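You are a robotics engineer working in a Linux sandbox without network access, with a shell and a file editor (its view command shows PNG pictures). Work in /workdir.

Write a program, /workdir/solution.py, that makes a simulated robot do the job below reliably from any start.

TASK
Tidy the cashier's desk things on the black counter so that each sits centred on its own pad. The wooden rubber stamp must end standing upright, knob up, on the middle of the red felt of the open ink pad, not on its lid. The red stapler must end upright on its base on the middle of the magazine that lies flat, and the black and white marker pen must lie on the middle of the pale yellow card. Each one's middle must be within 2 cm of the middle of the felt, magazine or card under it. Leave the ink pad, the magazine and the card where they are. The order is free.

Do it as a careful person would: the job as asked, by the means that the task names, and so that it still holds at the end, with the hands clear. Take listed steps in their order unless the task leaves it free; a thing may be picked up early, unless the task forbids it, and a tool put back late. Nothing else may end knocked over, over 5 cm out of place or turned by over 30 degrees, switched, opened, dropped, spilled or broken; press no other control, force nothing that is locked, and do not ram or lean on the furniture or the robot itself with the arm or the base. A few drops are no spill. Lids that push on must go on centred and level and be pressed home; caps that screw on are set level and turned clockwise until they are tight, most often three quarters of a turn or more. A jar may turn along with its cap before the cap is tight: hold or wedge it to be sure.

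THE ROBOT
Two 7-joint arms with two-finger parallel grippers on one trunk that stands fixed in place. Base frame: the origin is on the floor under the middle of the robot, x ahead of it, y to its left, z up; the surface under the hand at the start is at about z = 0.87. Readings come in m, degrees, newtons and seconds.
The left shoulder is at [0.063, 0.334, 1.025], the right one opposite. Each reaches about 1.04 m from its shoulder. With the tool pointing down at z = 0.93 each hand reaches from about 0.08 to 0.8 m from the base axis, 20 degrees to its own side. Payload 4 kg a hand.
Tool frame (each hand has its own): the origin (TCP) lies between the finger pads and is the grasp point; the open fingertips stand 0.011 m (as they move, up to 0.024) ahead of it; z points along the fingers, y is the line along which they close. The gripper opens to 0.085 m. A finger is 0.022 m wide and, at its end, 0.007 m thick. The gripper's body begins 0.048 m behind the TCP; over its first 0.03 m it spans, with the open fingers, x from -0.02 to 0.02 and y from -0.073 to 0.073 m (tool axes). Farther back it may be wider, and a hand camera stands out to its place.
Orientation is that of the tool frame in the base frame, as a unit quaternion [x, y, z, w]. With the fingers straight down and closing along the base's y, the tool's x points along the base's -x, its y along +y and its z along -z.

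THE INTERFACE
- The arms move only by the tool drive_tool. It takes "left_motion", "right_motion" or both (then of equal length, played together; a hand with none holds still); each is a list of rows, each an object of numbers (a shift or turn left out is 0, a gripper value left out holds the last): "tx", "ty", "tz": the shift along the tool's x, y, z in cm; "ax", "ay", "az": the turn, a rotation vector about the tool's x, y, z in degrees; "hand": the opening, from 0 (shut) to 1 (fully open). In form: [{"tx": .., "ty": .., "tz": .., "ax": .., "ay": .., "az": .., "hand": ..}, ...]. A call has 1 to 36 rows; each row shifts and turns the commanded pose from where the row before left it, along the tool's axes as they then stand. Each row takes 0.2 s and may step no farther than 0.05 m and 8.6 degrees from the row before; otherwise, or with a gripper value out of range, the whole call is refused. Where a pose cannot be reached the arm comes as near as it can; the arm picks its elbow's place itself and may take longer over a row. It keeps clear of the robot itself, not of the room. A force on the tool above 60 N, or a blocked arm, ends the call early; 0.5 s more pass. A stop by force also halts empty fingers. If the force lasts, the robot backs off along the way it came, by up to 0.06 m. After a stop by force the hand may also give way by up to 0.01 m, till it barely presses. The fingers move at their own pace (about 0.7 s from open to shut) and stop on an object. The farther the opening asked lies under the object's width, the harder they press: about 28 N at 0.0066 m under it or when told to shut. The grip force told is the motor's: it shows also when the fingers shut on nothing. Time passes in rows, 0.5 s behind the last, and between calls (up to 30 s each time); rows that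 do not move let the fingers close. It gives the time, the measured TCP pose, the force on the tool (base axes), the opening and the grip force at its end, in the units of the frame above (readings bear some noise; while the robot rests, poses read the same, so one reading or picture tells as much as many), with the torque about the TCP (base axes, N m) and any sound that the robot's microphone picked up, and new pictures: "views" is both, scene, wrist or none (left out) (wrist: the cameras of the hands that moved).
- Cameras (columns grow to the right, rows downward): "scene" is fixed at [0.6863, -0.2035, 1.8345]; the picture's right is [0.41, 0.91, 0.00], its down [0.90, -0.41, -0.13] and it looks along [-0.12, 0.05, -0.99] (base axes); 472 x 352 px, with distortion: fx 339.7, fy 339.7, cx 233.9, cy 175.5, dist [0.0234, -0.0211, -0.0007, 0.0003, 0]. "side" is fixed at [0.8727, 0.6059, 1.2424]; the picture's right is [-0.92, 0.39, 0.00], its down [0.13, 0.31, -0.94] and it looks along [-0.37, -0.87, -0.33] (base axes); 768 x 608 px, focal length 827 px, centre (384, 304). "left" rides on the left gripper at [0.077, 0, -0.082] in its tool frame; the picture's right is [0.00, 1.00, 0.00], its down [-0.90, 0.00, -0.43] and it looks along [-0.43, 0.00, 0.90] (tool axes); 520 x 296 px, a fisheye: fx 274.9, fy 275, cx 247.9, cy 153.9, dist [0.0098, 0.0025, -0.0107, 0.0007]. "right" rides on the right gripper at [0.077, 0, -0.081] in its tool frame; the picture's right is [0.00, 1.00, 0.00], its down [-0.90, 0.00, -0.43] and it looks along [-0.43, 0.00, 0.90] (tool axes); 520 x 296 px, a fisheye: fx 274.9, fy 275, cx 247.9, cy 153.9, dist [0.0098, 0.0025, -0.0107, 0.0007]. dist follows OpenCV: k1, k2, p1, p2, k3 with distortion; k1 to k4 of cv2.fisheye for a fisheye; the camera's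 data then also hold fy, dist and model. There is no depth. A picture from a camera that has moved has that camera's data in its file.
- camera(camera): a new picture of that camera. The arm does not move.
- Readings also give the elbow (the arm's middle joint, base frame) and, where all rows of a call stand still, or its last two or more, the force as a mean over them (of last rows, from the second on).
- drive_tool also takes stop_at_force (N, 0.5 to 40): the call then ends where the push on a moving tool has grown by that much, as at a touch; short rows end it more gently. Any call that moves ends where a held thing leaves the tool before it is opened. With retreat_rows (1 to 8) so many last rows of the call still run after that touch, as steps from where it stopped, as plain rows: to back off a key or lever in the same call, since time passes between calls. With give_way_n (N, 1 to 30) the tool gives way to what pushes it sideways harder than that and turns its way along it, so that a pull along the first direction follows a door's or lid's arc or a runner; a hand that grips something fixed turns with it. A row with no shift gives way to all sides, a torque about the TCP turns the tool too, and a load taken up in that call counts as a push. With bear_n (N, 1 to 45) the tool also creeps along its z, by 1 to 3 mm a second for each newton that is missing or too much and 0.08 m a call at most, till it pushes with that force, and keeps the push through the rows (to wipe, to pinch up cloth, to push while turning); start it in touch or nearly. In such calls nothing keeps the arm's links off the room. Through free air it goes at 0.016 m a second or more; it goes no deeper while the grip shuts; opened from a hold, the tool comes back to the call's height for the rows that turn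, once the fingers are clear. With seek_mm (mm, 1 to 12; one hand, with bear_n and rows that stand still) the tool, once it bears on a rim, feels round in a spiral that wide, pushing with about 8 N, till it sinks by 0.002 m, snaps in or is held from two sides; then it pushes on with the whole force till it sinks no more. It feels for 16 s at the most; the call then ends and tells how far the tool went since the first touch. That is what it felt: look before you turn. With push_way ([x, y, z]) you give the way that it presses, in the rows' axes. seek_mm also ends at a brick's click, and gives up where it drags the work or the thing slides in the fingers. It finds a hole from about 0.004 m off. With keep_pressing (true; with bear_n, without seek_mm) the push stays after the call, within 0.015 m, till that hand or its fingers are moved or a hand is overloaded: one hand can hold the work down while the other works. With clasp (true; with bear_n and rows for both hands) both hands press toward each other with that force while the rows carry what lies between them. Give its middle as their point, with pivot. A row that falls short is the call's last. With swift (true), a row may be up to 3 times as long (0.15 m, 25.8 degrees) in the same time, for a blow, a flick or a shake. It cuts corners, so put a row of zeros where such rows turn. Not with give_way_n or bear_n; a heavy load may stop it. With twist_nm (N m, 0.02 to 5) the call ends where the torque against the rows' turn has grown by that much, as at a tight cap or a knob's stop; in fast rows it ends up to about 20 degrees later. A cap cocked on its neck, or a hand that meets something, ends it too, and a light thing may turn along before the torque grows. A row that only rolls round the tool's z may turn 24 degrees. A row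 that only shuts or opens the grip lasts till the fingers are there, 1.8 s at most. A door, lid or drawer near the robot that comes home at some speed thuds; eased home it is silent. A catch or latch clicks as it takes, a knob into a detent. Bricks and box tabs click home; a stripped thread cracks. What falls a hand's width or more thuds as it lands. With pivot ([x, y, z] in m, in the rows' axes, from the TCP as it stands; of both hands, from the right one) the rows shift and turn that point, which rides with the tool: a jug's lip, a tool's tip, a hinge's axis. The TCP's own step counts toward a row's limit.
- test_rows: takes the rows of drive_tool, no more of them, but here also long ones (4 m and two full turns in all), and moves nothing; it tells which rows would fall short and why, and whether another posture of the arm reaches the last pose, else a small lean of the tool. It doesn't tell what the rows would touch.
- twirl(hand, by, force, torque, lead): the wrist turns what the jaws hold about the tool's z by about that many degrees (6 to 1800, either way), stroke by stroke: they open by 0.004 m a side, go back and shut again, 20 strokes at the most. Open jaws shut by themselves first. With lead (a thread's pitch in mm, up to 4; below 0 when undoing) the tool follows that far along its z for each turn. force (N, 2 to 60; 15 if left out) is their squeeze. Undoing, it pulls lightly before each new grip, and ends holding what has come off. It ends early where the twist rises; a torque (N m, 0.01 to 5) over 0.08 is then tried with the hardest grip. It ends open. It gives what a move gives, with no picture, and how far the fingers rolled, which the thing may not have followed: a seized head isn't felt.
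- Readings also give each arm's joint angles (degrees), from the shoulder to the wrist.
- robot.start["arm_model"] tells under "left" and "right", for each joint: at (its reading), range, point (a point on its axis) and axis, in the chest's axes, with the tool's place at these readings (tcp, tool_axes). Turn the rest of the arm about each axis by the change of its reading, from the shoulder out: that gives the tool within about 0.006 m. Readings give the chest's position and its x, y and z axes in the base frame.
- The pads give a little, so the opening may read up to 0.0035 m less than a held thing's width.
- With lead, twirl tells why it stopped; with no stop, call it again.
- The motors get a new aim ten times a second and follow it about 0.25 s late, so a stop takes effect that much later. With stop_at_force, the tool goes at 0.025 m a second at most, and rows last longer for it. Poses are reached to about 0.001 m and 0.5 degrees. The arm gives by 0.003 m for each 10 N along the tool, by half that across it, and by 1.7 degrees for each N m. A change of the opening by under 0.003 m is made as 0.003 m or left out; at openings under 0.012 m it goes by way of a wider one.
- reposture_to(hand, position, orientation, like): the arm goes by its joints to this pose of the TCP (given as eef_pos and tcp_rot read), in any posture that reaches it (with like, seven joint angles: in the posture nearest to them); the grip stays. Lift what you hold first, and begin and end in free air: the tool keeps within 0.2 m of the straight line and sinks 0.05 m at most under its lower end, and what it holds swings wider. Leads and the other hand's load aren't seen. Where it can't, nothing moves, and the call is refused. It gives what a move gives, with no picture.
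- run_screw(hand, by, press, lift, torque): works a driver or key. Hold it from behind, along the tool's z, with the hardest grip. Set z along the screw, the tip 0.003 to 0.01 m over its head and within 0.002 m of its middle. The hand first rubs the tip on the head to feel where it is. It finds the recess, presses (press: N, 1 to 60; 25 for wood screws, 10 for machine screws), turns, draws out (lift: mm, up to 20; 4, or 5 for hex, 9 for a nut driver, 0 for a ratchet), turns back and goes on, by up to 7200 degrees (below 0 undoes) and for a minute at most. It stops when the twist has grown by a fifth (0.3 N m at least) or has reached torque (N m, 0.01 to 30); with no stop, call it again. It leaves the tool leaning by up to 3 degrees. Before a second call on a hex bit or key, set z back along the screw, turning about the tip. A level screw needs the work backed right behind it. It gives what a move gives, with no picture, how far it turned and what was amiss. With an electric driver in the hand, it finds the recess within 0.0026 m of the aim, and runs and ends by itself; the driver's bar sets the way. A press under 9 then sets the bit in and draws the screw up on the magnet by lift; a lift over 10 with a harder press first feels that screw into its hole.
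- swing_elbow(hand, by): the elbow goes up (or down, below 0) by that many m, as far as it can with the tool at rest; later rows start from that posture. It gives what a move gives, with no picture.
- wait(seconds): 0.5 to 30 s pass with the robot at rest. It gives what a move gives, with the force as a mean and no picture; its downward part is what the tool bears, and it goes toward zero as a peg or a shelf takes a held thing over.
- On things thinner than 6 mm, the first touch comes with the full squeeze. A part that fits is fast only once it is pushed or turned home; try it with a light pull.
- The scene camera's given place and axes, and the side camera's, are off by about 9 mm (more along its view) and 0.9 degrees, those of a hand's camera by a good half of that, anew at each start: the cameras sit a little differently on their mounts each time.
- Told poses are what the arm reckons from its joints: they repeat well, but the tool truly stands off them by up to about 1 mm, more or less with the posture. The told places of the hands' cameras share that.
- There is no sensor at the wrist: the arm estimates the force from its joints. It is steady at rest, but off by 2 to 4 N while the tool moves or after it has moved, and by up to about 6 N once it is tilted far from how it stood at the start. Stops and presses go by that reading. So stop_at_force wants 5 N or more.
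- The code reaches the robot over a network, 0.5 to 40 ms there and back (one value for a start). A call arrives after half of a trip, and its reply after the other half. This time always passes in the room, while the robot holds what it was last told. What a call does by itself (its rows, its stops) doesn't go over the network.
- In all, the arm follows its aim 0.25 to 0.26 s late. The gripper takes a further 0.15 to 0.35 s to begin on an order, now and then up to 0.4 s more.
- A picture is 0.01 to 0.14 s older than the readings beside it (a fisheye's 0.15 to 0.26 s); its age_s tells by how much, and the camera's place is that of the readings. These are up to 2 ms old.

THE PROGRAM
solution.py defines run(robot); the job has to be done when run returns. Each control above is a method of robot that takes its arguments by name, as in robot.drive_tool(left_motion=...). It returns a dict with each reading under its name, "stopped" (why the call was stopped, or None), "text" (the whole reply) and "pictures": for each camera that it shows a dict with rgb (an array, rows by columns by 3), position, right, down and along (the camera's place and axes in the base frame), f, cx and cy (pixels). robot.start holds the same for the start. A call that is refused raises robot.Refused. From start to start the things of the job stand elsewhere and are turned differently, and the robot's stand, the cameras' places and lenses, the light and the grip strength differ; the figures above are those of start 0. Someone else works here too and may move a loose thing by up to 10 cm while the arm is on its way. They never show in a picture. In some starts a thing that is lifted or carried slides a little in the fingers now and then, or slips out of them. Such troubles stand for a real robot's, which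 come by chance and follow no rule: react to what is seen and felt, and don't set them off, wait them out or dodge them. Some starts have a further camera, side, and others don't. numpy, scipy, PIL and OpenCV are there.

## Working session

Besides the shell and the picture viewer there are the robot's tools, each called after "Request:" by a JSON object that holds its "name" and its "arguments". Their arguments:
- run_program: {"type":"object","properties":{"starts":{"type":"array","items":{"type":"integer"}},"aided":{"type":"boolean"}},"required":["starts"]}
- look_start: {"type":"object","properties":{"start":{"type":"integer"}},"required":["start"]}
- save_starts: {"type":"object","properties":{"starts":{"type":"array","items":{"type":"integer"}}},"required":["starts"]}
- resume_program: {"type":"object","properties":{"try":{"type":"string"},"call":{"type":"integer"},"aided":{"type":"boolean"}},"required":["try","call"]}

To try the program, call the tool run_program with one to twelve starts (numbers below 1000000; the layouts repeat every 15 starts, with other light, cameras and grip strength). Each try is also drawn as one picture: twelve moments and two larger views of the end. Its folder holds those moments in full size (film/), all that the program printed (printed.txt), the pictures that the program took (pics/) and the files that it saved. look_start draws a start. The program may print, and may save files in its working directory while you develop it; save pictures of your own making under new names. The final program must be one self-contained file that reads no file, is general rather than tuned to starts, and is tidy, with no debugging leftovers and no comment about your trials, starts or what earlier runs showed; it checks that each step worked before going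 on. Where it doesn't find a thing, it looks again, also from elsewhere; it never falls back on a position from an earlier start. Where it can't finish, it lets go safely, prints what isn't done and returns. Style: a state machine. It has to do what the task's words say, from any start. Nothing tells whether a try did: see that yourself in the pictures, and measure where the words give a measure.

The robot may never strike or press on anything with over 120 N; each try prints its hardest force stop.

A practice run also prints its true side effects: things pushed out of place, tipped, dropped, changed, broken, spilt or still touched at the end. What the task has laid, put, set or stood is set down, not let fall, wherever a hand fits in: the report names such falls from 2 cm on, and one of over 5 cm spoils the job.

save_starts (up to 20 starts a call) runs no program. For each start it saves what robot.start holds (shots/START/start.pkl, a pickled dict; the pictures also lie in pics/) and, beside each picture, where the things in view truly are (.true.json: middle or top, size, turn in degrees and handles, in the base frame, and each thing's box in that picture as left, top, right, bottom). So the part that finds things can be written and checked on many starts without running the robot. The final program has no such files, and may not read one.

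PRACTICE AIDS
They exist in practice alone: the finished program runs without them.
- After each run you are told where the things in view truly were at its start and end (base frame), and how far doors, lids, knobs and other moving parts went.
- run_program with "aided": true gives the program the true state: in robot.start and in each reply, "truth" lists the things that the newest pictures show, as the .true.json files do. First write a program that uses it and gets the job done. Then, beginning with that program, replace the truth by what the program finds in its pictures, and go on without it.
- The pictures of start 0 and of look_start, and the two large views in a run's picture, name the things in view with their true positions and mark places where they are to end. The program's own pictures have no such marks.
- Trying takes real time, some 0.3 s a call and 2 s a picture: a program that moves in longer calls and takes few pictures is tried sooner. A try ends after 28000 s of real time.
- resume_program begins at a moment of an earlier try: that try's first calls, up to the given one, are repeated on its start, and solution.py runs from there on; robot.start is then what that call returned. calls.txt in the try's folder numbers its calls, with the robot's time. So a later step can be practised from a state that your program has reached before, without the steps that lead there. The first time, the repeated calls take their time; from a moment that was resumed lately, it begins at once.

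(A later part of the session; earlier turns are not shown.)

```bash
cd /workdir && cat src/2_vision.py
```

```text
# ---------------------------------------------------------------------------------- pictures

def ramp(values, low, high):
    return np.clip((values - low) / (high - low), 0, 1)


def disc(radius):
    size = 2 * max(int(round(radius)), 1) + 1
    return cv2.getStructuringElement(cv2.MORPH_ELLIPSE, (size, size))


def fill(canvas, outline, value=1):
    cv2.fillPoly(canvas, [np.round(outline * 16).astype(np.int32)], value, cv2.LINE_8, 4)


class Grid:
    """Cells over the part of the counter's plane that the arms can work on."""

    def __init__(self, cell):
        self.cell = cell
        self.corner = np.array([0.2, -0.85])
        self.xy = self.corner + cell * np.moveaxis(np.indices((int(0.85 / cell), int(1.3 / cell))), 0, -1)

    def points(self, z):
        return np.dstack([self.xy, np.full(self.xy.shape[:2], z)])

    def read(self, values, points):
        cells = np.round((points[..., :2] - self.corner) / self.cell).astype(int)
        cells = np.clip(cells, 0, np.array(values.shape) - 1)
        return values[cells[..., 0], cells[..., 1]]


GRID = Grid(0.004)
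EIGHTHS = np.arange(8)[:, None] / 8      # straight edges are drawn in pieces, as lenses bend them


class View:
    """One picture with its camera, its colour maps and the pixels that the robot leaves free."""

    def __init__(self, camera, picture, correction, robot):
        self.camera = camera
        self.rgb = np.ascontiguousarray(picture["rgb"])
        self.robot = robot
        self.fisheye = picture.get("model") == "fisheye"
        self.focal = np.array([picture["f"], picture.get("fy", picture["f"])])
        self.centre = np.array([picture["cx"], picture["cy"]])
        self.distortion = np.array(picture.get("dist", np.zeros(5)), float)
        self.told = frame(*picture["position"])
        self.told[:3, :3] = np.column_stack([picture["right"], picture["down"], picture["along"]])
        self.mount(correction)
        self.maps = self.colour_maps()

    def mount(self, correction):
        """Place the camera, and mark what the robot hides from it."""
        self.frame = self.told @ correction
        self.to_camera = inverse(self.frame)
        self.seen = np.ones(self.rgb.shape[:2], np.uint8)
        centres = carried(self.to_camera, self.robot[:, :3])
        ranges = length(centres)
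        radii = self.robot[:, 3] + 0.002 + 0.01 * ranges
        ahead = (ranges > radii) & (centres[:, 2] > 0.2 * ranges)
        sizes = self.focal[0] * np.arcsin(radii[ahead] / ranges[ahead])
        if not self.fisheye:
            sizes *= (ranges / centres[:, 2])[ahead] ** 1.5
        for pixel, size in zip(self.project(self.robot[ahead, :3]), sizes):
            cv2.circle(self.seen, np.round(pixel).astype(int).tolist(), int(size) + 1, 0, -1)

    def project(self, points):
        local = carried(self.to_camera, points)
        aside = np.hypot(local[..., :1], local[..., 1:2]) + 1e-9
        bearing, k = np.arctan2(aside, local[..., 2:]), self.distortion
        if self.fisheye:
            radius, terms = bearing, [*k[::-1], 1]
        else:
            radius, terms = np.tan(np.minimum(bearing, 1.4)), [k[4], k[1], k[0], 1]
        radius = radius * np.polyval(terms, np.minimum(radius, 1.25) ** 2)
        return local[..., :2] * radius / aside * self.focal + self.centre

    def scale(self, point):
        """Pixels per metre at a point."""
        return self.focal[0] / length(point - self.frame[:3, 3])

    def from_above(self, image, points):
        return cv2.remap(image, self.project(points).astype(np.float32), None, cv2.INTER_LINEAR)

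    def colour_maps(self):
        """How well each pixel fits each colour (0 to 1), judged against the counter's grey."""
        rgb = cv2.GaussianBlur(self.rgb.astype(np.float32), (0, 0), 0.7) + 1
        light = rgb.mean(axis=2)
        dull = (np.ptp(rgb, axis=2) < 0.35 * light) & (light < 160) & (self.seen > 0)
        x, y = np.moveaxis(GRID.xy, -1, 0)
        middle = (np.abs(x - 0.6) < 0.26) & (np.abs(y + 0.15) < 0.38)
        middle &= self.from_above(dull.astype(np.float32), GRID.points(COUNTER_Z)) > 0.99
        samples = self.from_above(rgb, GRID.points(COUNTER_Z))[middle]
        grey = np.median(samples if len(samples) > 50 else rgb.reshape(-1, 3), axis=0)
        rgb /= grey
        hue, saturation, _ = cv2.split(cv2.cvtColor(rgb, cv2.COLOR_RGB2HSV))
        light = rgb.mean(axis=2)
        plain = ((saturation < 0.15) & (np.abs(light - 1.05) < 0.35) & dull).astype(np.float32)
        level = (cv2.blur(light * plain, (91, 91)) + 0.02) / (cv2.blur(plain, (91, 91)) + 0.02)
        rgb /= level[..., None]
        light, chroma = light / level, np.ptp(rgb, axis=2)

        def hued(middle_hue, spread):
            return ramp(np.abs((hue - middle_hue + 180) % 360 - 180), spread + 3, spread - 3)

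        def closed(image, radius=0.002):
            """The same without lettering or glints."""
            size = radius * self.focal[0] / max(self.frame[2, 3] - COUNTER_Z, 0.1)
            return cv2.morphologyEx(image, cv2.MORPH_CLOSE, disc(size))

        blue = hued(215, 15) * ramp(chroma, 0.3, 0.6) * ramp(saturation, 0.35, 0.5)
        printed = closed(np.maximum(ramp(light, 1.4, 2.0), ramp(chroma, 0.2, 0.5) * (1 - hued(215, 30))) * (1 - blue))
        darker_than_around = ramp(light / closed(np.minimum(light, 1.15), 0.011), 0.9, 0.75)
        return {"red": hued(2, 11) * ramp(chroma, 0.25, 0.75) * ramp(saturation, 0.2, 0.35),
                "wood": hued(29, 10) * ramp(chroma, 0.15, 0.45) * ramp(saturation, 0.2, 0.35),
                "pale": closed(ramp(rgb.min(axis=2), 1.25, 2.0)),
                "black": (1 - printed) * (0.35 + 0.65 * closed(darker_than_around, 0.007)),
                "printed": printed, "blue": blue}

    def outlines(self, thing, place):
        """(colour, outline in pixels) for each part of a thing."""
        eye, rims = self.frame[:3, 3], []
        for _, points in thing.parts:
            rays = carried(place, points) - eye
            shadow = np.float32(rays[:, :2] / np.maximum(-rays[:, 2:], 0.002))
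            corners = rays[cv2.convexHull(shadow, returnPoints=False)]
            sides = np.concatenate([corners[1:], corners[:1]]) - corners
            rims.append((eye + corners + sides * EIGHTHS).reshape(-1, 3))
        pixels = np.split(self.project(np.vstack(rims)), np.cumsum([len(rim) for rim in rims]))
        return [(colour, np.float32(outline)) for (colour, _), outline in zip(thing.parts, pixels)]

    def silhouettes(self, places, margin=0.003):
        """The pixels that these things cover, grown (or shrunk) by a margin."""
        covered = np.zeros_like(self.seen)
        for thing, place in places.items():
            border = int(np.clip(2 * abs(margin) * self.scale(place[:3, 3]), 2, 40))
            for _, outline in self.outlines(thing, place):
                fill(covered, outline)
                cv2.polylines(covered, [np.round(outline).astype(np.int32)], True, int(margin > 0), border)
        return covered


def calibrate(views, height_at):
    """Corrections of the cameras' mounts that make all views agree on the counter's features."""
    grid, sift = Grid(0.00125), cv2.SIFT_create()
    cells, features = grid.points(COUNTER_Z), []
    for view in views:
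        usable = cv2.erode(view.from_above(view.seen, cells), disc(6))
        keys, descriptors = sift.detectAndCompute(view.from_above(view.rgb, cells), usable)
        xy = grid.corner + grid.cell * np.reshape([key.pt[::-1] for key in keys], (-1, 2))
        points = np.column_stack([xy, np.full(len(xy), COUNTER_Z)])
        flat = np.isfinite(height_at(points))
        if flat.sum() > 10:
            features.append((view, points[flat], carried(view.to_camera, points[flat]), descriptors[flat]))
    pairs = []
    for (a, points_a, rays_a, keys_a), (b, points_b, rays_b, keys_b) in itertools.combinations(features, 2):
        matches = [(best.queryIdx, best.trainIdx)
                   for best, second in cv2.BFMatcher().knnMatch(keys_a, keys_b, k=2)
                   if best.distance < 0.75 * second.distance
                   and length(points_a[best.queryIdx] - points_b[best.trainIdx]) < 0.07]
        if len(matches) > 5:
            in_a, in_b = np.transpose(matches)
            pairs.append((a, rays_a[in_a], b, rays_b[in_b], height_at(points_b[in_b])))
    if not pairs:
        return {}
    spread = np.array([0.004, 0.004, 0.005, 0.4, 0.4, 0.4])
    cameras = {"scene": 2 * spread, "left": spread, "right": spread}

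    def corrections(values):
        return {camera: frame(*(row * cameras[camera])) for camera, row in zip(cameras, values.reshape(-1, 6))}

    def on_surface(camera, rays, heights):
        rays = rays @ camera[:3, :3].T
        return camera[:2, 3] + rays[:, :2] * ((heights - camera[2, 3]) / rays[:, 2])[:, None]

    def residuals(values):
        mounts = corrections(values)
        misses = np.vstack([on_surface(a.told @ mounts[a.camera], rays_a, heights)
                            - on_surface(b.told @ mounts[b.camera], rays_b, heights)
                            for a, rays_a, b, rays_b, heights in pairs]) / 0.001
        return np.r_[(misses / (1 + length(misses)[:, None] ** 2) ** 0.4).ravel(), 2 * values]

    return corrections(optimize.least_squares(residuals, np.zeros(6 * len(cameras))).x)


class Evidence:
    """What one view can tell of one thing, given where the other things are."""

    def __init__(self, thing, view, others):
        def covered(things, margin):
            return view.silhouettes({other: others[other] for other in things if other in others}, margin)

        self.thing, self.view = thing, view
        self.seen = view.seen > covered(PAD_OF, 0.003)
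        if thing is INK_PAD:
            self.seen &= cv2.dilate(view.maps["wood"], disc(1)) < 0.5
        # A colour tells nothing on a pad of that colour. Glossy black shows best on paper.
        on_paper, off_ink_pad = covered((CARD, MAGAZINE), -0.003), 1 - covered((INK_PAD,), 0.003)
        worth = {"pale": 1 - covered((CARD, MAGAZINE), 0.003), "red": off_ink_pad,
                 "black": 0.4 * off_ink_pad + 2 * on_paper}
        maps = dict(view.maps, black=np.where(on_paper, 1 - view.maps["printed"], view.maps["black"]))
        self.maps = [maps[colour] for colour in thing.colours]
        self.worths = [np.float32(worth.get(colour, 1) * self.seen) for colour in thing.colours]
        self.votes = [(2 * image - 1) * np.where(image > 0.5, worth, self.seen)
                      for image, worth in zip(self.maps, self.worths)]
        self.unexplained = self.maps[0] * self.worths[0]

    def drawn(self, place, border=0):
        """A window of the picture, the number of the colour expected at each of its pixels,
        and the area that the whole thing would cover."""
        outlines = [(colour, outline) for colour, outline in self.view.outlines(self.thing, place) if colour]
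        pixels = np.vstack([outline for _, outline in outlines])
        size = np.array(self.seen.shape[::-1])
        low = np.clip(pixels.min(axis=0).astype(int) - border - 1, 0, size - 1)
        high = np.clip(pixels.max(axis=0).astype(int) + border + 2, low + 1, size)
        labels = np.zeros((high - low)[::-1], np.uint8)
        for colour, outline in outlines:
            fill(labels, outline - low, self.thing.colours.index(colour) + 1)
        area = sum(cv2.contourArea(outline) for _, outline in outlines)
        return np.s_[low[1]:high[1], low[0]:high[0]], labels, max(area, np.count_nonzero(labels), 1)

    def gain(self, place):
        """Pixels of the right colour less pixels of a wrong one."""
        window, labels, _ = self.drawn(place)
        return sum(float(votes[window][labels == number].sum()) for number, votes in enumerate(self.votes, 1))

    def judge(self, place):
        """How well the thing fits there (1 at best), the share of it that shows, and its scale."""
        scale = min(self.view.scale(place[:3, 3]), 3000)
        window, labels, area = self.drawn(place, int(0.01 * scale) + 2)
        seen = self.seen[window]
        rim = cv2.dilate(labels, disc(0.01 * scale + 1)) > 0
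        rim &= seen & (cv2.dilate(labels, disc(0.002 * scale)) == 0)
        quality, shown = 1 - self.unexplained[window][rim].sum() / (rim.sum() + 1), 0.0
        for number, (image, worth) in enumerate(zip(self.maps, self.worths), 1):
            region = labels == number
            core = seen & (cv2.erode(np.uint8(region), disc(0.001 * scale)) > 0)
            wanted = 1 if number == 1 else 0.88
            quality -= max((wanted - image[window][core]).sum() / (core.sum() + 1), 0)
            shown += worth[window][region].sum() / area
        return quality, min(shown, 1), scale


@dataclass
class Fit:
    place: np.ndarray
    quality: float              # 1 at best
    shown: float                # the largest share of the thing that a view shows
    pixel: float                # the least shift that the views can tell
    gain: float

    @property
    def merit(self):
        """For choosing among fits at one spot."""
        return self.quality + 0.3 * np.log(max(self.gain, 1)) + 0.3 * self.shown


class Finder:
    """Fits one thing's model to some views."""

    def __init__(self, thing, views, others):
        self.thing = thing
        self.evidence = [Evidence(thing, view, others) for view in views]

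    def gain(self, place):
        return sum(evidence.gain(place) for evidence in self.evidence)

    def judge(self, place):
        qualities, shown, scales = np.transpose([evidence.judge(place) for evidence in self.evidence])
        weights = shown ** 2 * np.sqrt(scales)
        return Fit(place, qualities @ weights / (weights.sum() + 1e-9), shown.max(),
                   1 / np.max(shown * scales + 1), self.gain(place))

    def refine(self, placed, steps):
        """The best fit among the places placed(*values), with the values starting from 0."""
        steps = np.asarray(steps)
        inertia = 0.003 * max(self.gain(placed(*0 * steps)), 100)
        result = optimize.minimize(
            lambda values: inertia * length(values) - self.gain(placed(*values * steps)),
            0 * steps, method="Nelder-Mead",
            options={"initial_simplex": np.vstack([0 * steps, np.eye(len(steps))]) - 0.2,
                     "xatol": 0.04, "fatol": np.inf, "maxfev": 60 * len(steps)})
        return self.judge(placed(*result.x * steps))

    def candidates(self, allowed, count=3):
        """Likely (x, y, yaw) of the main part, from matching the thing's plan all over the counter."""
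        middle = self.thing.parts[0][1].mean(axis=0)
        points = GRID.points(COUNTER_Z + middle[2])
        layers = 0
        for each in self.evidence:
            images = np.dstack([each.seen, each.seen * each.maps[0], each.unexplained, *each.votes])
            layers += (3 if each.view.fisheye else 1) * each.view.from_above(np.float32(images), points)
        _, main, spill, *maps = cv2.split(layers / np.maximum(layers[..., :1], 1))
        half = int(self.thing.radius / GRID.cell) + 5
        yaws, scores = np.arange(0, 360, 10), []
        for yaw in yaws:
            labels = np.zeros((2 * half + 1, 2 * half + 1), np.uint8)
            for colour, part in self.thing.parts:
                if colour:
                    cells = carried(frame(yaw=yaw), part - middle)[:, 1::-1] / GRID.cell + half
                    fill(labels, cv2.convexHull(np.float32(cells)), self.thing.colours.index(colour) + 1)
            rim = (cv2.dilate(labels, disc(3)) > 0) & (labels == 0)
            score = -2 * cv2.filter2D(spill, -1, rim / rim.sum())
            for number, gains in enumerate(maps, 1):
                score += cv2.filter2D(gains, -1, (labels == number) / (labels == number).sum()) / len(maps)
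            scores.append(score)
        best, best_yaw = np.where(allowed, np.max(scores, axis=0), -np.inf), yaws[np.argmax(scores, axis=0)]
        best[cv2.blur(main, (9, 9)) < 0.1] = -np.inf
        for _ in range(count):
            cell = np.unravel_index(np.argmax(best), best.shape)
            if best[cell] > -0.6:
                yield (*GRID.xy[cell], best_yaw[cell])
            best[length(GRID.xy - GRID.xy[cell]) < 0.04] = -np.inf


# ---------------------------------------------------------------------------------- the counter

class Desk:
    """What is known of the counter and of the things on it."""

    GOOD_FIT = 0.85
    LEAST_FIT = 0.65
    LEAST_SHOWN = 0.3
    RAIL_HEIGHT = 0.04
    GOODS_HEIGHT = 0.28

    def __init__(self):
        self.places = {}
        self.past_near_rail = np.ones(GRID.xy.shape[:2])
        self.before_far_rail = np.ones(GRID.xy.shape[:2])
        self.foreign = np.zeros(GRID.xy.shape[:2], np.uint8)
        self.from_goods = np.ones(GRID.xy.shape[:2])

    @property
    def inside_rails(self):
        return np.minimum(self.past_near_rail, self.before_far_rail)

    def others(self, *things):
        return {other: place for other, place in self.places.items() if other not in things}

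    def surface(self, points):
        """The height of what a thing would rest on at these points."""
        heights = np.full(points.shape[:-1], COUNTER_Z)
        for pad in PADS:
            if pad in self.places:
                local = np.abs(carried(inverse(self.places[pad]), points)[..., :2])
                above = (local < pad.solids[0][0].max(axis=0)[:2]).all(axis=-1)
                heights = np.where(above, np.maximum(heights, COUNTER_Z + pad.top), heights)
        return heights

    def flat_surface(self, points):
        """The same, but infinite off the counter and near anything tall."""
        flat = (GRID.read(self.inside_rails, points) > 0.02) & (GRID.read(self.from_goods, points) > 0.03)
        for place in self.others(*PADS).values():
            flat &= length(points[..., :2] - place[:2, 3]) > 0.06
        return np.where(flat, self.surface(points), np.inf)

    def is_level(self, thing, places):
        """Whether a thing would rest on one surface alone at each of these places."""
        return np.ptp(self.surface(carried(places, thing.spheres()[:, :3])), axis=-1) < 0.002

    def resting(self, thing, x, y, yaw):
        z = self.surface(np.array([[x, y, COUNTER_Z]]))[0] if thing in PAD_OF else COUNTER_Z
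        return frame(x, y, z, yaw)

    def find_rails(self, views):
        """Fit a line to the inner edge of the blue rail on each long side of the counter."""
        points = GRID.points(COUNTER_Z + 0.015)
        x, y = np.moveaxis(GRID.xy, -1, 0)
        distances = []
        for outward in (-1, 1):
            edge = []
            for view in views:
                blue = (view.from_above(view.maps["blue"] * view.seen, points) > 0.5)
                reach = np.where(blue & (outward * (x - x.mean()) > 0.15), outward * x, np.inf).min(axis=0)
                edge += [(at, out) for at, out in zip(y[0, ::3], reach[::3]) if np.isfinite(out)]
            if len(edge) < 20:
                raise Setback("the counter's edge is not in view")
            along, out = np.transpose(edge)
            slope, offset = stats.siegelslopes(out, along)
            distances.append(offset + slope * y - outward * x)
        self.past_near_rail, self.before_far_rail = distances

    def find_goods(self, views, places):
        """Map what stands on the counter apart from the things of the job."""
        points = GRID.points(COUNTER_Z)
        shown, bare = False, False
        for view in views:
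            seen = view.from_above(np.float32(view.seen), points) > 0.99
            strange = view.maps["printed"] * (1 - view.silhouettes(places, 0.01))
            shown, bare = shown | seen, bare | seen & (view.from_above(strange, points) < 0.5)
        self.foreign = np.uint8(np.where(shown, ~bare, self.foreign) & (self.inside_rails > 0.015))
        goods = cv2.morphologyEx(cv2.morphologyEx(self.foreign, cv2.MORPH_CLOSE, disc(2)), cv2.MORPH_OPEN, disc(6))
        self.from_goods = ndimage.distance_transform_edt(goods == 0) * GRID.cell

    def fit(self, finder, guess, rest):
        """The best fit near a level frame, for one way to rest."""
        def placed(dx, dy, turn):
            level = guess @ frame(dx, dy, 0, turn)
            return self.resting(finder.thing, *level[:2, 3], yaw_of(level)) @ rest

        return finder.refine(placed, (0.008, 0.008, 0.4 / finder.thing.radius))

    def track(self, finder, before):
        """The fit near where a thing was; the fit of its old place stands unless it is bettered."""
        thing = finder.thing
        rest = thing.rest_of(before.place)
        fit = self.fit(finder, before.place @ inverse(rest), rest)
        points = thing.parts[0][1]
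        shift = length(carried(fit.place, points) - carried(before.place, points)).mean()
        slack = -0.1 if shift < 2 * fit.pixel else 0.03
        if fit.quality + slack < before.quality or fit.shown < self.LEAST_SHOWN or shift > 0.04:
            fit = before
        if thing in (STAPLER, MARKER) and fit.shown > 0.6 and fit.pixel < 0.0025:
            to_middle = frame(*carried(rest, points).mean(axis=0)[:2])
            end_for_end = to_middle @ frame(yaw=180) @ inverse(to_middle)
            turned = self.fit(finder, fit.place @ inverse(rest) @ end_for_end, rest)
            if turned.merit > fit.merit + (0.1 if thing is MARKER else 0.02):
                return turned
        return fit

    def seek(self, finder):
        """Fits anywhere on the counter that are good enough for a new find."""
        thing = finder.thing
        points = thing.parts[0][1]
        for x, y, yaw in finder.candidates(self.inside_rails > 0):
            for rest in thing.rests:
                to_middle = frame(*carried(rest, points).mean(axis=0)[:2])
                guesses = frame(x, y, 0, yaw + np.array(thing.confusable)) @ inverse(to_middle)
                fit = max((self.fit(finder, guess, rest) for guess in guesses), key=lambda fit: fit.merit)
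                among_goods = GRID.read(self.from_goods, carried(fit.place, points)).min() < 0.04
                if fit.shown > 0.5 and fit.quality > (0.88 if among_goods else 0.72):
                    yield fit

    def locate(self, finder, before):
        """The best fit near where a thing was, or else anywhere; None if there is no good one."""
        best, bar = None, 0
        if before:
            fit = self.track(finder, before)
            if fit.quality > self.LEAST_FIT:
                best, bar = fit, fit.quality + 0.05
        if bar < self.GOOD_FIT:
            for fit in self.seek(finder):
                if fit.quality > bar:
                    best, bar = fit, fit.quality
                if bar > self.GOOD_FIT:
                    break
        return best

    def with_lid(self, place, views):
        """The ink pad's place, turned so that its lid lies where a lid's black rim shows."""
        rim = np.vstack([np.linspace((x, 0.045, 0.005), (x, 0.1, 0.005), 12) for x in (-0.053, 0.053)]
                        + [np.linspace((-0.05, 0.106, 0.005), (0.05, 0.106, 0.005), 20)])[None]
        options, blackness = (place, place @ frame(yaw=180)), []
        for option in options:
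            points = carried(option, rim)
            black, seen = 0.0, 0.0
            for view in views:
                widened = cv2.dilate(view.maps["black"] * view.seen, disc(0.003 * view.scale(place[:3, 3])))
                black += view.from_above(widened * view.seen, points).sum()
                seen += float(view.from_above(view.seen, points).sum())
            blackness.append((black + 3) / (seen + 10))
        return options[int(blackness[1] > blackness[0] + 0.1)]

    def update(self, views, held=None):
        """Take in new views, and return the things that they show.

        Things that the views hide keep their places; held gives the place of one in a hand.
        """
        held, sighted = held or {}, set()
        for thing in (*PADS, *(thing for thing in PAD_OF if thing not in held)):
            finder = Finder(thing, views, {**self.others(thing), **held})
            before = finder.judge(self.places[thing]) if thing in self.places else None
            if before and before.shown < self.LEAST_SHOWN:
                continue
            fit = self.locate(finder, before)
            self.places.pop(thing, None)
            if fit:
                self.places[thing] = self.with_lid(fit.place, views) if thing is INK_PAD else fit.place
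                sighted.add(thing)
        self.find_goods(views, {**self.places, **held})
        return sighted

    def room(self, frames, spheres, without=()):
        """How near spheres that ride on each of some frames come to anything but the counter's top."""
        points, radii = carried(frames, spheres[:, :3]), spheres[:, 3]
        height = points[..., 2] - COUNTER_Z
        gaps = [np.maximum(GRID.read(self.inside_rails, points), height - self.RAIL_HEIGHT),
                GRID.read(self.before_far_rail, points) + 0.05,
                np.maximum(GRID.read(self.from_goods, points) - 0.025, height - self.GOODS_HEIGHT)]
        gaps += [thing.distance(carried(inverse(place), points))
                 for thing, place in self.others(CARD, MAGAZINE, *without).items()]
        return (np.min(gaps, axis=0) - radii).min(axis=-1)

    def headroom(self, frames, spheres):
        """How high such spheres stay over the surface under them."""
        points = carried(frames, spheres[:, :3])
        return (points[..., 2] - spheres[:, 3] - self.surface(points)).min(axis=-1)

    def miss(self, thing):
        """How far an upright thing's middle is from its pad's; infinite if it is not so seen."""
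        pad = PAD_OF[thing]
        if thing not in self.places or pad not in self.places or tilt_of(self.places[thing]) > 10:
            return np.inf
        return length(self.places[thing][:2, 3] - self.places[pad][:2, 3])
```

```bash
cd /workdir && cat src/3_plan.py src/4_job.py; cat build.sh ed.py
```

```text
# ---------------------------------------------------------------------------------- planning

CARRY_HEIGHT = 0.035            # low, yet the fingertips pass over a thing that slips out
HOVER = frame(z=-0.08)          # back along the fingers, for a close look
APPROACH = frame(z=np.linspace(0, -0.08, 6))
RELEASE_SLACK = 0.014           # the opening beyond a thing's width when it is let go


def raised(frames, height):
    return frame(z=height) @ frames


@dataclass
class Plan:
    thing: Thing
    hand: str
    origin: np.ndarray          # the thing's frame before it is taken
    pick: np.ndarray            # the tool's frame at the grip
    width: float                # of the thing, where it is gripped
    gap: float                  # the opening on the way there
    hold: np.ndarray            # the thing's frame in the tool's
    goal: np.ndarray            # the thing's frame when it is set down
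    cost: float
    stopover: bool = False      # it is set down on the bare counter, to be gripped anew


class Planner:
    """Chooses hands, grips and routes."""

    def __init__(self, desk, driver):
        self.desk = desk
        self.driver = driver

    def grips(self, thing, place):
        """Tool frames for taking a thing, its frames in the tool's once the jaws are shut, the
        costs of these grips, and their width."""
        # Columns: a point on the thing (along it, height); the tool's heading, pitch and roll.
        if thing is STAMP:
            width, depth = 0.03, 0.013
            options = combinations([0], [0.06], range(0, 360, 15), range(-100, 101, 10), [0])
        elif thing is MARKER:
            width, depth = 0.018, 0.016
            options = combinations((0, -0.015, 0.015, -0.035, 0.035), [0.009], (0, 180),
                                   range(-30, 31, 10), (0, -10, 10, -20, 20))
        elif thing.rest_of(place) is UPRIGHT:
            width, depth = 0.036, 0.013
            options = combinations((0.003, 0.02, -0.02), [0.043], (0, 180), range(-32, 33, 8), (0, -7, 7, -14, 14))
        else:
            # Across the hinge, where squeezing does not work the stapler.
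            width, depth = 0.045, 0.02
            options = combinations([0.06], [0.022], (-20, 0, 20, 160, 180, 200), [0], (-90, 90))
        along, height, heading, pitch, roll = options.T
        to_tcp = FINGERS_DOWN @ frame(z=-depth)
        picks = place @ frame(along, 0, height, heading, pitch, roll) @ to_tcp
        lift = np.maximum(0.003 - self.desk.headroom(picks, hand_spheres(width + 0.01)), 0)
        squared_up = 90 * np.round(roll / 90)
        holds = inverse(frame(along, 0, height + lift * place[2, 2], heading, pitch, squared_up) @ to_tcp)
        slant = np.abs(picks[:, 2, 1])
        costs = (25 * np.abs(along) + 5 * slant + (angle(-picks[:, 2, 2]) / (50 if thing is STAMP else 30)) ** 2
                 + 0.6 * np.maximum(-picks[:, 2, 0], 0))
        usable = (lift < 0.008) & (slant < 0.36) & (picks[:, 2, 2] < -0.3)
        return raised(picks, lift)[usable], holds[usable], costs[usable], width

    def goals(self, thing):
        """Frames in which a thing sits centred on its pad, and costs that favour sitting squarely."""
        pad = PAD_OF[thing]
        turns = np.arange(0, 360, 15)
        askew = np.abs(np.sin(np.radians(turns)))
        costs = {STAMP: np.where(askew < 0.51, 3 * askew, np.inf), MARKER: 1.2 * askew,
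                 STAPLER: 0.3 * np.abs(np.sin(np.radians(2 * turns)))}[thing]
        return self.desk.places[pad] @ frame(z=pad.top, yaw=turns), costs

    def setting_costs(self, hand, starts, holds, goals):
        """For each hold and each goal, the cost of getting there; infinite if out of reach."""
        arm = self.driver.arms[hand]
        tools = goals[None] @ inverse(holds)[:, None]
        turn = np.abs(arm.pose(tools)[..., 3] - arm.pose(starts)[:, None, 3])
        costs = np.maximum(arm.strain(tools), arm.strain(raised(tools, CARRY_HEIGHT))) + turn / 400
        lean = angle(-tools[..., 2, 2])
        return np.where(lean < 72, costs + (lean / 80) ** 2, np.inf)

    def fits_in(self, thing, hold, width, goal):
        """Whether there is room for a thing at its goal, and for the hand that lets go of it."""
        tools, spheres = goal @ inverse(hold) @ APPROACH, hand_spheres(width + RELEASE_SLACK)
        return (self.desk.room(goal, thing.spheres(), (thing, PAD_OF[thing])) > 0.004
                and self.desk.room(tools, spheres, (thing,)).min() > 0.002
                and self.desk.headroom(tools[0], spheres) > -0.002)

    def transfer(self, thing, place, goals, goal_costs):
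        """The cheapest way for one hand to take a thing from a place to one of some goals, or None."""
        picks, holds, costs, width = self.grips(thing, place)
        gaps, crowding = width + np.array([0.026, 0.016, 0.009]), []
        for number, gap in enumerate(gaps):
            spheres = hand_spheres(gap)
            room = self.desk.room(picks[:, None] @ APPROACH, spheres, (thing,)).min(axis=1)
            own = (thing.distance(carried(inverse(holds), spheres[:, :3])) - spheres[:, 3]).min(axis=1)
            crowding.append(np.where((room > 0.001) & (own > 0.002),
                                     3 * ramp(room, 0.014, 0) ** 2 + ramp(room, 0.03, 0) + 0.5 * number ** 2, np.inf))
        costs, gaps = costs + np.min(crowding, axis=0), gaps[np.argmin(crowding, axis=0)]
        totals = []
        for hand, arm in self.driver.arms.items():
            way = np.abs(arm.pose(picks @ HOVER) - self.driver.pose(hand))
            effort = np.minimum(2 * length(way[:, :3]) + way[:, 3:].sum(axis=1) / 50, 0.5)
            picking = costs + effort + np.maximum(arm.strain(picks), arm.strain(picks @ HOVER))
            totals.append(picking[:, None] + goal_costs + self.setting_costs(hand, picks, holds, goals))
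        totals = np.array(totals)
        for index in np.argsort(totals, axis=None)[:min(np.isfinite(totals).sum(), 300)]:
            arm, grip, goal = np.unravel_index(index, totals.shape)
            if self.fits_in(thing, holds[grip], width, goals[goal]):
                return Plan(thing, list(self.driver.arms)[arm], place, picks[grip], width, gaps[grip],
                            holds[grip], goals[goal], totals[arm, grip, goal])
        return None

    def free_spots(self, thing):
        """Frames on the bare counter, with room for a thing, that both hands reach."""
        spots = combinations(np.arange(0.42, 0.75, 0.04), np.arange(-0.28, 0.13, 0.04))
        spots = frame(*spots[np.argsort(length(spots - (0.56, -0.06)))].T, COUNTER_Z)
        free = self.desk.room(spots, np.array([[0, 0, 0, thing.radius + 0.015]]), (thing,)) > 0
        for pad, place in self.desk.others(*PAD_OF).items():
            free &= pad.distance(carried(inverse(place), spots[:, :3, 3])) > thing.radius
        chosen = []
        for spot in spots[free]:
            if not any(alike(spot, other, 0.07, 180) for other in chosen):
                chosen.append(spot)
        return chosen[:4]

    def plan(self, thing):
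        """A way to put a thing on its pad, or else to a spot from which there is one, or None."""
        place, goals = self.desk.places[thing], self.goals(thing)
        direct = self.transfer(thing, place, *goals)
        if direct:
            return direct
        # Pairs of how the thing is let go and how it then comes to rest.
        rest = thing.rest_of(place)
        if rest is UPRIGHT:
            ways = [(UPRIGHT, UPRIGHT)]
        elif thing is STAPLER:
            ways = [(frame(z=0.012, roll=25 * rest[2, 1]), UPRIGHT)]
        else:
            ways = [(UPRIGHT, UPRIGHT), (rest, rest)]
        for (let_go, resting), spot in itertools.product(ways, self.free_spots(thing)):
            spots = spot @ frame(yaw=np.arange(0, 360, 45))
            onward = [self.transfer(thing, turned @ resting, *goals) for turned in spots]
            costs = np.array([plan.cost if plan else np.inf for plan in onward])
            first = self.transfer(thing, place, spots @ let_go, costs)
            if first:
                first.stopover = True
                return first
        return None

    def goal_from_here(self, plan):
        """The best goal for a thing that is in the hand, as its pad lies now."""
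        if plan.stopover:
            shifts = combinations(*[np.linspace(-0.06, 0.06, 5)] * 2)
            goals, costs = frame(*shifts.T) @ plan.goal, 50 * length(shifts)
            costs[~self.desk.is_level(plan.thing, goals)] = np.inf
        elif PAD_OF[plan.thing] in self.desk.places:
            goals, costs = self.goals(plan.thing)
        else:
            raise Setback(f"the {PAD_OF[plan.thing].name} is no longer where it was")
        costs = costs + self.setting_costs(plan.hand, self.driver.frame(plan.hand)[None], plan.hold[None], goals)[0]
        costs += [0 if alike(goal, plan.goal, 0.02, 7) else 0.3 for goal in goals]
        for index in np.argsort(costs)[:np.isfinite(costs).sum()]:
            if self.fits_in(plan.thing, plan.hold, plan.width, goals[index]):
                return goals[index]
        raise Setback(f"the {plan.thing.name} cannot be set down with this grip")

    def route(self, hand, end, spheres, rises):
        """Poses that lead clear of everything to an end pose, at the first rise that serves."""
        arm, start = self.driver.arms[hand], self.driver.pose(hand)
        ends = tool_frame([start, end])
        least_room = min(self.desk.room(ends, spheres).min() - 0.002, 0.02)
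        least_headroom = min(self.desk.headroom(ends, spheres).min() - 0.002, 0.02)
        least_margin = min(arm.margins(ends).min(), 0) - 0.35
        corners = combinations(np.arange(0.34, 0.8, 0.05), np.arange(-0.45, 0.3, 0.05))
        corners = np.vstack([(start + end)[:2] / 2, corners])
        legs = np.array([length(corners - start[:2]), length(corners - end[:2])]) + 1e-6
        for rise in rises:
            high_start, high_end = start.copy(), end.copy()
            high_start[2], high_end[2] = np.maximum((start[2], end[2]), min(start[2], end[2]) + rise)
            for index in np.argsort(legs.sum(axis=0), kind="stable")[:60]:
                for share in (legs[0, index] / legs[:, index].sum(), 0, 1):
                    corner = np.r_[corners[index], (high_start + share * (high_end - high_start))[2:]]
                    straight = index == 0 and 0 < share < 1
                    path = [high_start] + [corner] * (not straight) + [high_end, end]
                    frames = tool_frame(steps_along([start, *path], 0.015, 8))
                    if (arm.margins(frames).min() > least_margin
                            and self.desk.room(frames, spheres).min() > least_room
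                            and self.desk.headroom(frames, spheres).min() > least_headroom):
                        return path
        raise Setback(f"there is no clear way for the {hand} hand")


# ---------------------------------------------------------------------------------- the job

class State(Enum):
    PREPARE = auto()
    SURVEY = auto()
    CHOOSE = auto()
    SEARCH = auto()
    APPROACH = auto()
    GRIP = auto()
    LIFT = auto()
    CARRY = auto()
    SET_DOWN = auto()
    RELEASE = auto()
    RECOVER = auto()
    CONFIRM = auto()
    ABORT = auto()
    REPORT = auto()
    END = auto()


class Job:
    """The state machine: each state is a method that returns the next state."""

    TOLERANCE = 0.012
    MOST_SETBACKS = 14
    MOST_STEPS = 160
    MOST_SEARCHES = 4
    OVERVIEW = {"right": (0.58, -0.25, COUNTER_Z + 0.33, 0, -25, 0),
                "left": (0.58, 0.04, COUNTER_Z + 0.33, 0, -25, 0)}
    CROSS_VIEWS = {"right": ((0.58, -0.1, COUNTER_Z + 0.21, 100, -10, -5),
                             (0.58, -0.12, COUNTER_Z + 0.21, -80, -10, 5)),
                   "left": ((0.58, 0.02, COUNTER_Z + 0.21, 80, -10, -5),
                            (0.58, 0.0, COUNTER_Z + 0.21, -100, -10, 5))}

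    def __init__(self, robot):
        self.refused = robot.Refused
        self.driver = Driver(robot)
        self.desk = Desk()
        self.planner = Planner(self.desk, self.driver)
        self.hand = "right"
        self.plan = None
        self.holding = False
        self.setbacks = 0
        self.searches = 0

    def run(self):
        state, steps = State.PREPARE, 0
        while state is not State.END:
            steps += 1
            try:
                if steps > self.MOST_STEPS and state not in (State.ABORT, State.REPORT):
                    state = State.ABORT
                state = getattr(self, state.name.lower())()
            except (Setback, self.refused) as trouble:
                print(f"{state.name}: {trouble}")
                self.setbacks += 1
                if state is State.ABORT:
                    state = State.REPORT
                else:
                    state = State.RECOVER if self.setbacks <= self.MOST_SETBACKS else State.ABORT

    # ------------------------------------------------------------------------------ helpers

    def undone(self):
        return [thing for thing in PAD_OF if self.desk.miss(thing) > self.TOLERANCE]

    def all_found(self):
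        return len(self.desk.places) == len(PADS) + len(PAD_OF)

    def held_place(self):
        return self.driver.frame(self.hand) @ self.plan.hold

    def has_slipped(self):
        return self.driver.gap(self.hand) < 0.3 * self.plan.width

    def look(self):
        """Bring up to date where things are, and return the ones that were seen."""
        views = self.driver.look(self.hand)
        if self.holding and self.has_slipped():
            raise Setback(f"the {self.plan.thing.name} has slipped out of the fingers")
        return self.desk.update(views, {self.plan.thing: self.held_place()} if self.holding else None)

    def travel(self, hand, pose):
        """Take an empty hand to a pose, high over the things unless it is nearly there."""
        pose, start = np.array(pose, float), self.driver.pose(hand)
        if alike(tool_frame(start), tool_frame(pose), 0.001, 1):
            return
        near = alike(tool_frame(start), tool_frame(pose), 0.02, 12)
        rise = 0 if near else max(COUNTER_Z + 0.14 - min(start[2], pose[2]), 0)
        spheres = hand_spheres(self.driver.gap(hand))
        self.driver.move(hand, self.planner.route(hand, pose, spheres, (rise, 0, rise + 0.06)))

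    def use(self, hand):
        """Make this the working hand, with the other one out of its way."""
        other = self.driver.arms[OTHER[hand]]
        if not alike(self.driver.frame(other.hand), tool_frame(other.parked), 0.02, 10):
            self.travel(other.hand, other.parked)
        self.hand = hand

    def visit(self, hand, pose):
        self.use(hand)
        self.travel(hand, pose)
        if self.driver.gap(hand) < 0.9 * FULL_GAP:
            self.driver.set_gap(hand, FULL_GAP)

    def viewpoints(self):
        return [(hand, pose) for hand in (self.hand, OTHER[self.hand])
                for pose in (self.OVERVIEW[hand], *self.CROSS_VIEWS[hand])]

    def shift_to(self, tool):
        """The pose of a tool frame near the present one."""
        pose, now = self.driver.arms[self.hand].pose(tool), self.driver.pose(self.hand)
        pose[3] = (pose[3] - now[3] + 180) % 360 - 180 + now[3]
        return pose

    def lower(self, tool):
        """Go down to a tool frame or to a touch; a touch that comes early is tried once more."""
        for last in (False, True):
            self.driver.follow(self.hand, [self.shift_to(raised(tool, -0.002))], 0.012, stop_at_force=6)
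            reached = self.driver.frame(self.hand)
            if last or reached[2, 3] < tool[2, 3] + 0.005 or self.has_slipped():
                return
            self.driver.move(self.hand, [self.shift_to(raised(reached, 0.004))])

    def let_go(self):
        """Open the fingers if they are shut, and draw the hand back along them."""
        thing = self.plan.thing
        if self.holding:
            self.holding = False
            rest = thing.rest_of(self.held_place())
            level = self.held_place() @ inverse(rest)
            self.desk.places[thing] = self.desk.resting(thing, *level[:2, 3], yaw_of(level)) @ rest
        if self.driver.is_shut(self.hand):
            self.driver.set_gap(self.hand, self.driver.gap(self.hand) + RELEASE_SLACK)
        tool = self.driver.frame(self.hand)
        way = min((COUNTER_Z + 0.14 - tool[2, 3]) / -tool[2, 2], 0.08)
        if way > 0.005:
            self.driver.follow(self.hand, [self.shift_to(tool @ frame(z=-way))], 0.08)

    def put_down(self):
        """Free the hand where it is."""
        if self.holding and not self.has_slipped():
            height = self.desk.headroom(self.held_place(), self.plan.thing.spheres())
            self.lower(raised(self.driver.frame(self.hand), -height))
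        self.let_go()

    # ------------------------------------------------------------------------------ states

    def prepare(self):
        """Draw both hands up and back, and turn their wrists to the middle of their range."""
        for hand, arm in self.driver.arms.items():
            start = self.driver.pose(hand)
            self.driver.move(hand, [np.r_[min(start[0], 0.38), start[1], arm.parked[2], start[3:]]])
        for hand in ("left", "right"):
            self.driver.follow(hand, [self.driver.arms[hand].parked], 0.2)
            self.driver.raise_elbow(hand)
            self.driver.move(hand, [self.driver.arms[hand].parked])
        return State.SURVEY

    def survey(self):
        """See the counter from several sides, calibrate the cameras and find the things."""
        overviews, cross_views = [], []
        for hand in ("left", "right"):
            self.visit(hand, self.OVERVIEW[hand])
            overviews.append(self.driver.look(hand))
            self.desk.find_rails(overviews[-1])
            self.desk.update(overviews[-1][1:])
            for pose in self.CROSS_VIEWS[hand]:
                self.visit(hand, pose)
                cross_views.append(self.driver.look(hand)[1])
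        views = overviews[0] + overviews[1] + cross_views
        self.driver.mounts.update(calibrate(views, self.desk.flat_surface))
        for view in views:
            view.mount(self.driver.mounts[view.camera])
        self.desk.find_rails(views)
        self.desk.places.clear()
        self.desk.update(overviews[0] + overviews[1])
        return State.CHOOSE

    def choose(self):
        """Pick the next thing to move, the tallest first."""
        if not self.undone():
            return State.CONFIRM
        if not self.all_found() and self.searches == 0:
            return State.SEARCH
        for thing in self.undone():
            if thing in self.desk.places and PAD_OF[thing] in self.desk.places:
                plan = self.planner.plan(thing)
                if plan:
                    self.plan = plan
                    return State.APPROACH
        return State.SEARCH if self.searches < self.MOST_SEARCHES else State.ABORT

    def search(self):
        """Look again, from other places, until everything is found."""
        self.searches += 1
        for hand, pose in self.viewpoints():
            self.visit(hand, pose)
            self.look()
            if self.all_found() and self.searches == 1:
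                break
        return State.CHOOSE

    def approach(self):
        """Hover over the thing and look at it closely; go on if the planned grip still suits."""
        plan = self.plan
        self.use(plan.hand)
        self.travel(plan.hand, self.driver.arms[plan.hand].pose(plan.pick @ HOVER))
        if plan.thing not in self.look():
            self.desk.places.pop(plan.thing, None)
        if plan.thing not in self.undone() or not {plan.thing, PAD_OF[plan.thing]} <= self.desk.places.keys():
            return State.CHOOSE
        fresh = self.planner.plan(plan.thing)
        if fresh is None:
            return State.CHOOSE
        self.plan = fresh
        suits = fresh.hand == plan.hand and alike(fresh.pick, plan.pick, 0.012, 6)
        return State.GRIP if suits else State.APPROACH

    def grip(self):
        """Go down round the thing, see on the way that it is still there, and shut the fingers."""
        plan = self.plan
        self.driver.set_gap(self.hand, plan.gap)
        for standoff in (0.05, 0):
            self.driver.move(self.hand, [self.shift_to(plan.pick @ frame(z=-standoff))], 0.025, stop_at_force=8)
            self.look()
            place = self.desk.places.get(plan.thing)
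            if place is None or not alike(place, plan.origin, 0.01, 10):
                raise Setback(f"the {plan.thing.name} is no longer where it was")
        self.driver.set_gap(self.hand, 0)
        if abs(self.driver.gap(self.hand) - plan.width) > 0.007:
            raise Setback(f"the fingers did not shut on the {plan.thing.name}")
        self.holding = True
        del self.desk.places[plan.thing]
        return State.LIFT

    def lift(self):
        """Raise the thing a little, and see that it came along."""
        height = self.desk.headroom(self.held_place(), self.plan.thing.spheres())
        self.driver.move(self.hand, [self.shift_to(raised(self.driver.frame(self.hand), CARRY_HEIGHT - height))], 0.05)
        self.look()
        return State.CARRY

    def carry(self):
        """Take the thing low over the counter, until it is seen to hang over its goal."""
        plan = self.plan
        plan.goal = self.planner.goal_from_here(plan)
        above = raised(plan.goal @ inverse(plan.hold), CARRY_HEIGHT)
        if alike(self.driver.frame(self.hand), above, 0.012, 8):
            self.driver.move(self.hand, [self.shift_to(above)], 0.05)
            return State.SET_DOWN
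        spheres = np.vstack([hand_spheres(plan.width), moved_spheres(plan.hold, plan.thing.spheres())])
        path = self.planner.route(self.hand, self.driver.arms[self.hand].pose(above), spheres, (0, 0.012, 0.05, 0.08))
        self.driver.move(self.hand, path, 0.1)
        self.look()
        return State.CARRY

    def set_down(self):
        """Lower the thing until the surface takes it."""
        self.lower(self.plan.goal @ inverse(self.plan.hold))
        if self.has_slipped():
            raise Setback(f"the {self.plan.thing.name} has slipped out of the fingers")
        return State.RELEASE

    def release(self):
        """Let go and look at the result."""
        self.let_go()
        self.look()
        self.searches = 0
        return State.CHOOSE

    def recover(self):
        """Take a held thing back to where it stood; else get the hand clear and look again."""
        plan = self.plan
        if plan is None:
            return State.PREPARE if self.setbacks < 4 else State.REPORT
        if self.holding and not self.has_slipped() and not plan.stopover:
            plan.goal, plan.stopover = plan.origin, True
            return State.LIFT
        self.put_down()
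        self.look()
        self.searches = 0
        return State.CHOOSE

    def confirm(self):
        """Measure all three things once more, with the hands high above them."""
        unseen = set(PAD_OF)
        for hand, pose in self.viewpoints():
            self.visit(hand, pose)
            unseen -= self.look()
            if self.undone() or not unseen:
                break
        return State.CHOOSE if self.undone() else State.REPORT

    def abort(self):
        """Give up, with nothing in the hand and the hand clear."""
        if self.plan:
            self.put_down()
            self.visit(self.hand, self.OVERVIEW[self.hand])
            self.look()
        return State.REPORT

    def report(self):
        for thing, pad in PAD_OF.items():
            miss = self.desk.miss(thing)
            if miss < 0.02:
                print(f"done: the {thing.name} is {1000 * miss:.0f} mm from the middle of the {pad.name}")
            else:
                print(f"NOT done: the {thing.name} is not seen resting properly on the middle of the {pad.name}")
        return State.END


def run(robot):
    Job(robot).run()
#!/bin/bash
# build.sh [dev [hook.py]] : core.py = src/*.py ; solution.py = core (+ harness)
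cd /workdir; cat src/*.py > core.py; cp core.py solution.py
if [ "$1" = dev ]; then cat dev.py $2 >> solution.py; fi
python3 -c "import solution"
def sub(f,a,b):
    s=open(f).read();assert s.count(a)==1,(f,s.count(a),a[:70]);open(f,'w').write(s.replace(a,b))
M,V,P,J='src/1_models.py','src/2_vision.py','src/3_plan.py','src/4_job.py'
def cut(f,a,b,new=''):
    s=open(f).read();i=s.index(a);j=s.index(b,i);open(f,'w').write(s[:i]+new+s[j:])
```

```bash
cd /workdir && sed -n '150,400p' runs/011_start10/trace.txt | grep -v look | cut -c1-200 | grep -E "==|plan|!!|stopped" | head -90; cat dev.py
```

```text
== RECOVER t=380.1
== LIFT t=380.1
   !! Setback('the stapler has slipped out of the fingers')
== RECOVER t=382.2
== CHOOSE t=386.6
   plan marker right pick 0.738 -0.178 0.899 -89.397 0.000 10.000 gap 0.044 set 0.400 0.013 0.900 -4.891 0.000 -0.000 cost 1.69 stop False cpu 0.1
== APPROACH t=386.6
   plan marker right pick 0.737 -0.176 0.899 -90.303 0.000 10.000 gap 0.044 set 0.400 0.013 0.900 -4.891 0.000 -0.000 cost 1.23 stop False cpu 0.5
== GRIP t=396.8
== LIFT t=409.2
== CARRY t=412.0
   r 21 -> 0.6866 -0.1481 0.9351 -77 -0 8 gap 0.0000 F -0.6 -0.6 -0.3 J 23 46 15 58 -12 68 -87 | [0.73, -0.167, 0.878] y96.0 t54 foot 0.864 stopped in row 4 (right hand): the held thing left the tool;
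   !! Setback('stopped in row 4 (right hand): the held thing left the tool; the commanded pose is now the measured one')
== RECOVER t=413.7
== CHOOSE t=418.6
   plan marker right pick 0.729 -0.207 0.899 95.808 0.000 -10.000 gap 0.044 set 0.400 0.013 0.900 175.109 0.000 -0.000 cost 1.68 stop False cpu 0.2
== APPROACH t=418.6
   plan marker right pick 0.727 -0.170 0.899 94.818 0.000 -10.000 gap 0.044 set 0.400 0.013 0.900 175.109 0.000 -0.000 cost 1.28 stop False cpu 0.5
== APPROACH t=427.5
   plan marker right pick 0.727 -0.170 0.899 94.818 0.000 -10.000 gap 0.044 set 0.400 0.013 0.900 175.109 0.000 -0.000 cost 1.19 stop False cpu 0.5
== GRIP t=431.0
== LIFT t=443.3
== CARRY t=446.0
== CARRY t=451.9
== SET_DOWN t=453.1
   r 17 -> 0.3999 0.0136 0.9017 175 0 0 gap 0.0166 F -0.6 -0.6 1.3 J 24 36 -35 91 23 60 110 | [0.398, 0.015, 0.879] y176.0 t68 foot 0.866 stopped in row 17 (right hand): the force on the tool changed 
== RELEASE t=457.2
== CHOOSE t=462.0
== CONFIRM t=462.0
== REPORT t=472.6


# ==== development harness ====
import pickle as _pk, time as _tm, traceback as _tb
_N={STAMP:'rubber stamp',STAPLER:'stapler',MARKER:'marker pen',CARD:'rain check card',MAGAZINE:'ruttlemay magazine',INK_PAD:'ink pad top'}
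def _truth(r):
    return {t['name']+(' top' if 'top' in t else ''):t for t in r.get('truth',[])}
def run(robot):
    log=open('trace.txt','w');looks=[]
    def P(*a):print(*a,file=log,flush=True)
    job=Job(robot);d=job.driver
    def f(a,n=3):return ' '.join(f'{x:.{n}f}' for x in a)
    def wrap(n):
        o=getattr(job,n)
        def g():
            t=_tm.process_time();P(f"== {n.upper()} t={d.reading['t']}")
            try:r=o()
            except Exception as e:P('   !!',repr(e));raise
            p=job.plan
            if n in('choose','approach') and p and r in(State.APPROACH,State.GRIP):
                a=d.arms[p.hand];P(f'   plan {p.thing.name} {p.hand} pick {f(a.pose(p.pick))} gap {p.gap:.3f} set {f(a.pose(p.goal@inverse(p.hold)))} cost {p.cost:.2f} stop {p.stopover} cpu {_tm.process_time()-t:.1f}')
            return r
        setattr(job,n,g)
    for s in State:
        if s is not State.END:wrap(s.name.lower())
    play=d.play
    def play2(hand,rows,**k):
        r=play(hand,rows,**k);R=d.reading
        if rows and 'views' not in k:
            p=d.pose(hand);T=_truth(R);t=T.get(_N[job.plan.thing]) if job.plan else None
            P(f"   {hand[0]} {len(rows)} -> {f(p[:3],4)} {f(p[3:],0)} gap {d.gap(hand):.4f} F {f(R[hand+'_force'],1)} J {f(R[hand+'_joint angles'],0)}",(f"| {t['centre']} y{t['yaw']} t{t['tilt']} foot {t['foot_top_z'][0]}" if t else ''),(r or '')[:150])
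        return r
    d.play=play2
    look=d.look
    def look2(hand,*a,**k):
        v=look(hand,*a,**k);R=dict(d.reading);R['pictures']={c:p for c,p in R['pictures'].items() if c!='side'}
        looks.append(dict(hand=hand,reading=R,held=(job.plan.thing.name,job.plan.hold) if job.holding else None,places={t.name:p for t,p in job.desk.places.items()}))
        return v
    d.look=look2
    upd=job.desk.update
    def upd2(views,held=None):
        res=upd(views,held);k=job.desk;T=_truth(d.reading);o=[]
        for t,n in _N.items():
            if t in k.places:
                p=k.places[t];F=Finder(t,views,{**k.others(t),**(held or {})}).judge(p);q,sh=F.quality,F.shown;s=f'{t.name[:5]} '
                if n in T:
                    e=(p[:2,3]-T[n].get('centre',T[n].get('top'))[:2])*1000;m=90 if t is MAGAZINE else 180 if t in(CARD,STAMP) else 360
                    s+=f"e{e[0]:.0f},{e[1]:.0f},{(yaw_of(p)-T[n]['yaw']+m/2)%m-m/2:.0f}"
                else:s+=f'{p[0,3]*1000:.0f},{p[1,3]*1000:.0f},{yaw_of(p):.0f}'
                o.append(s+f" q{q*100:.0f} s{sh*100:.0f}"+(' TIPPED' if tilt_of(p)>5 else ''))
            elif t not in (held or {}):o.append(t.name[:5]+' LOST')
        P(f'   look{len(looks)-1}',' | '.join(o));return res
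    job.desk.update=upd2
    if '_hook' in globals():_hook(job,P)
    try:job.run()
    finally:
        st={k:v for k,v in robot.start.items() if k!='pictures'}
        _pk.dump(dict(start=st,looks=looks,mounts=d.mounts,rails=(job.desk.past_near_rail,job.desk.before_far_rail)),open('log.pkl','wb'))
```

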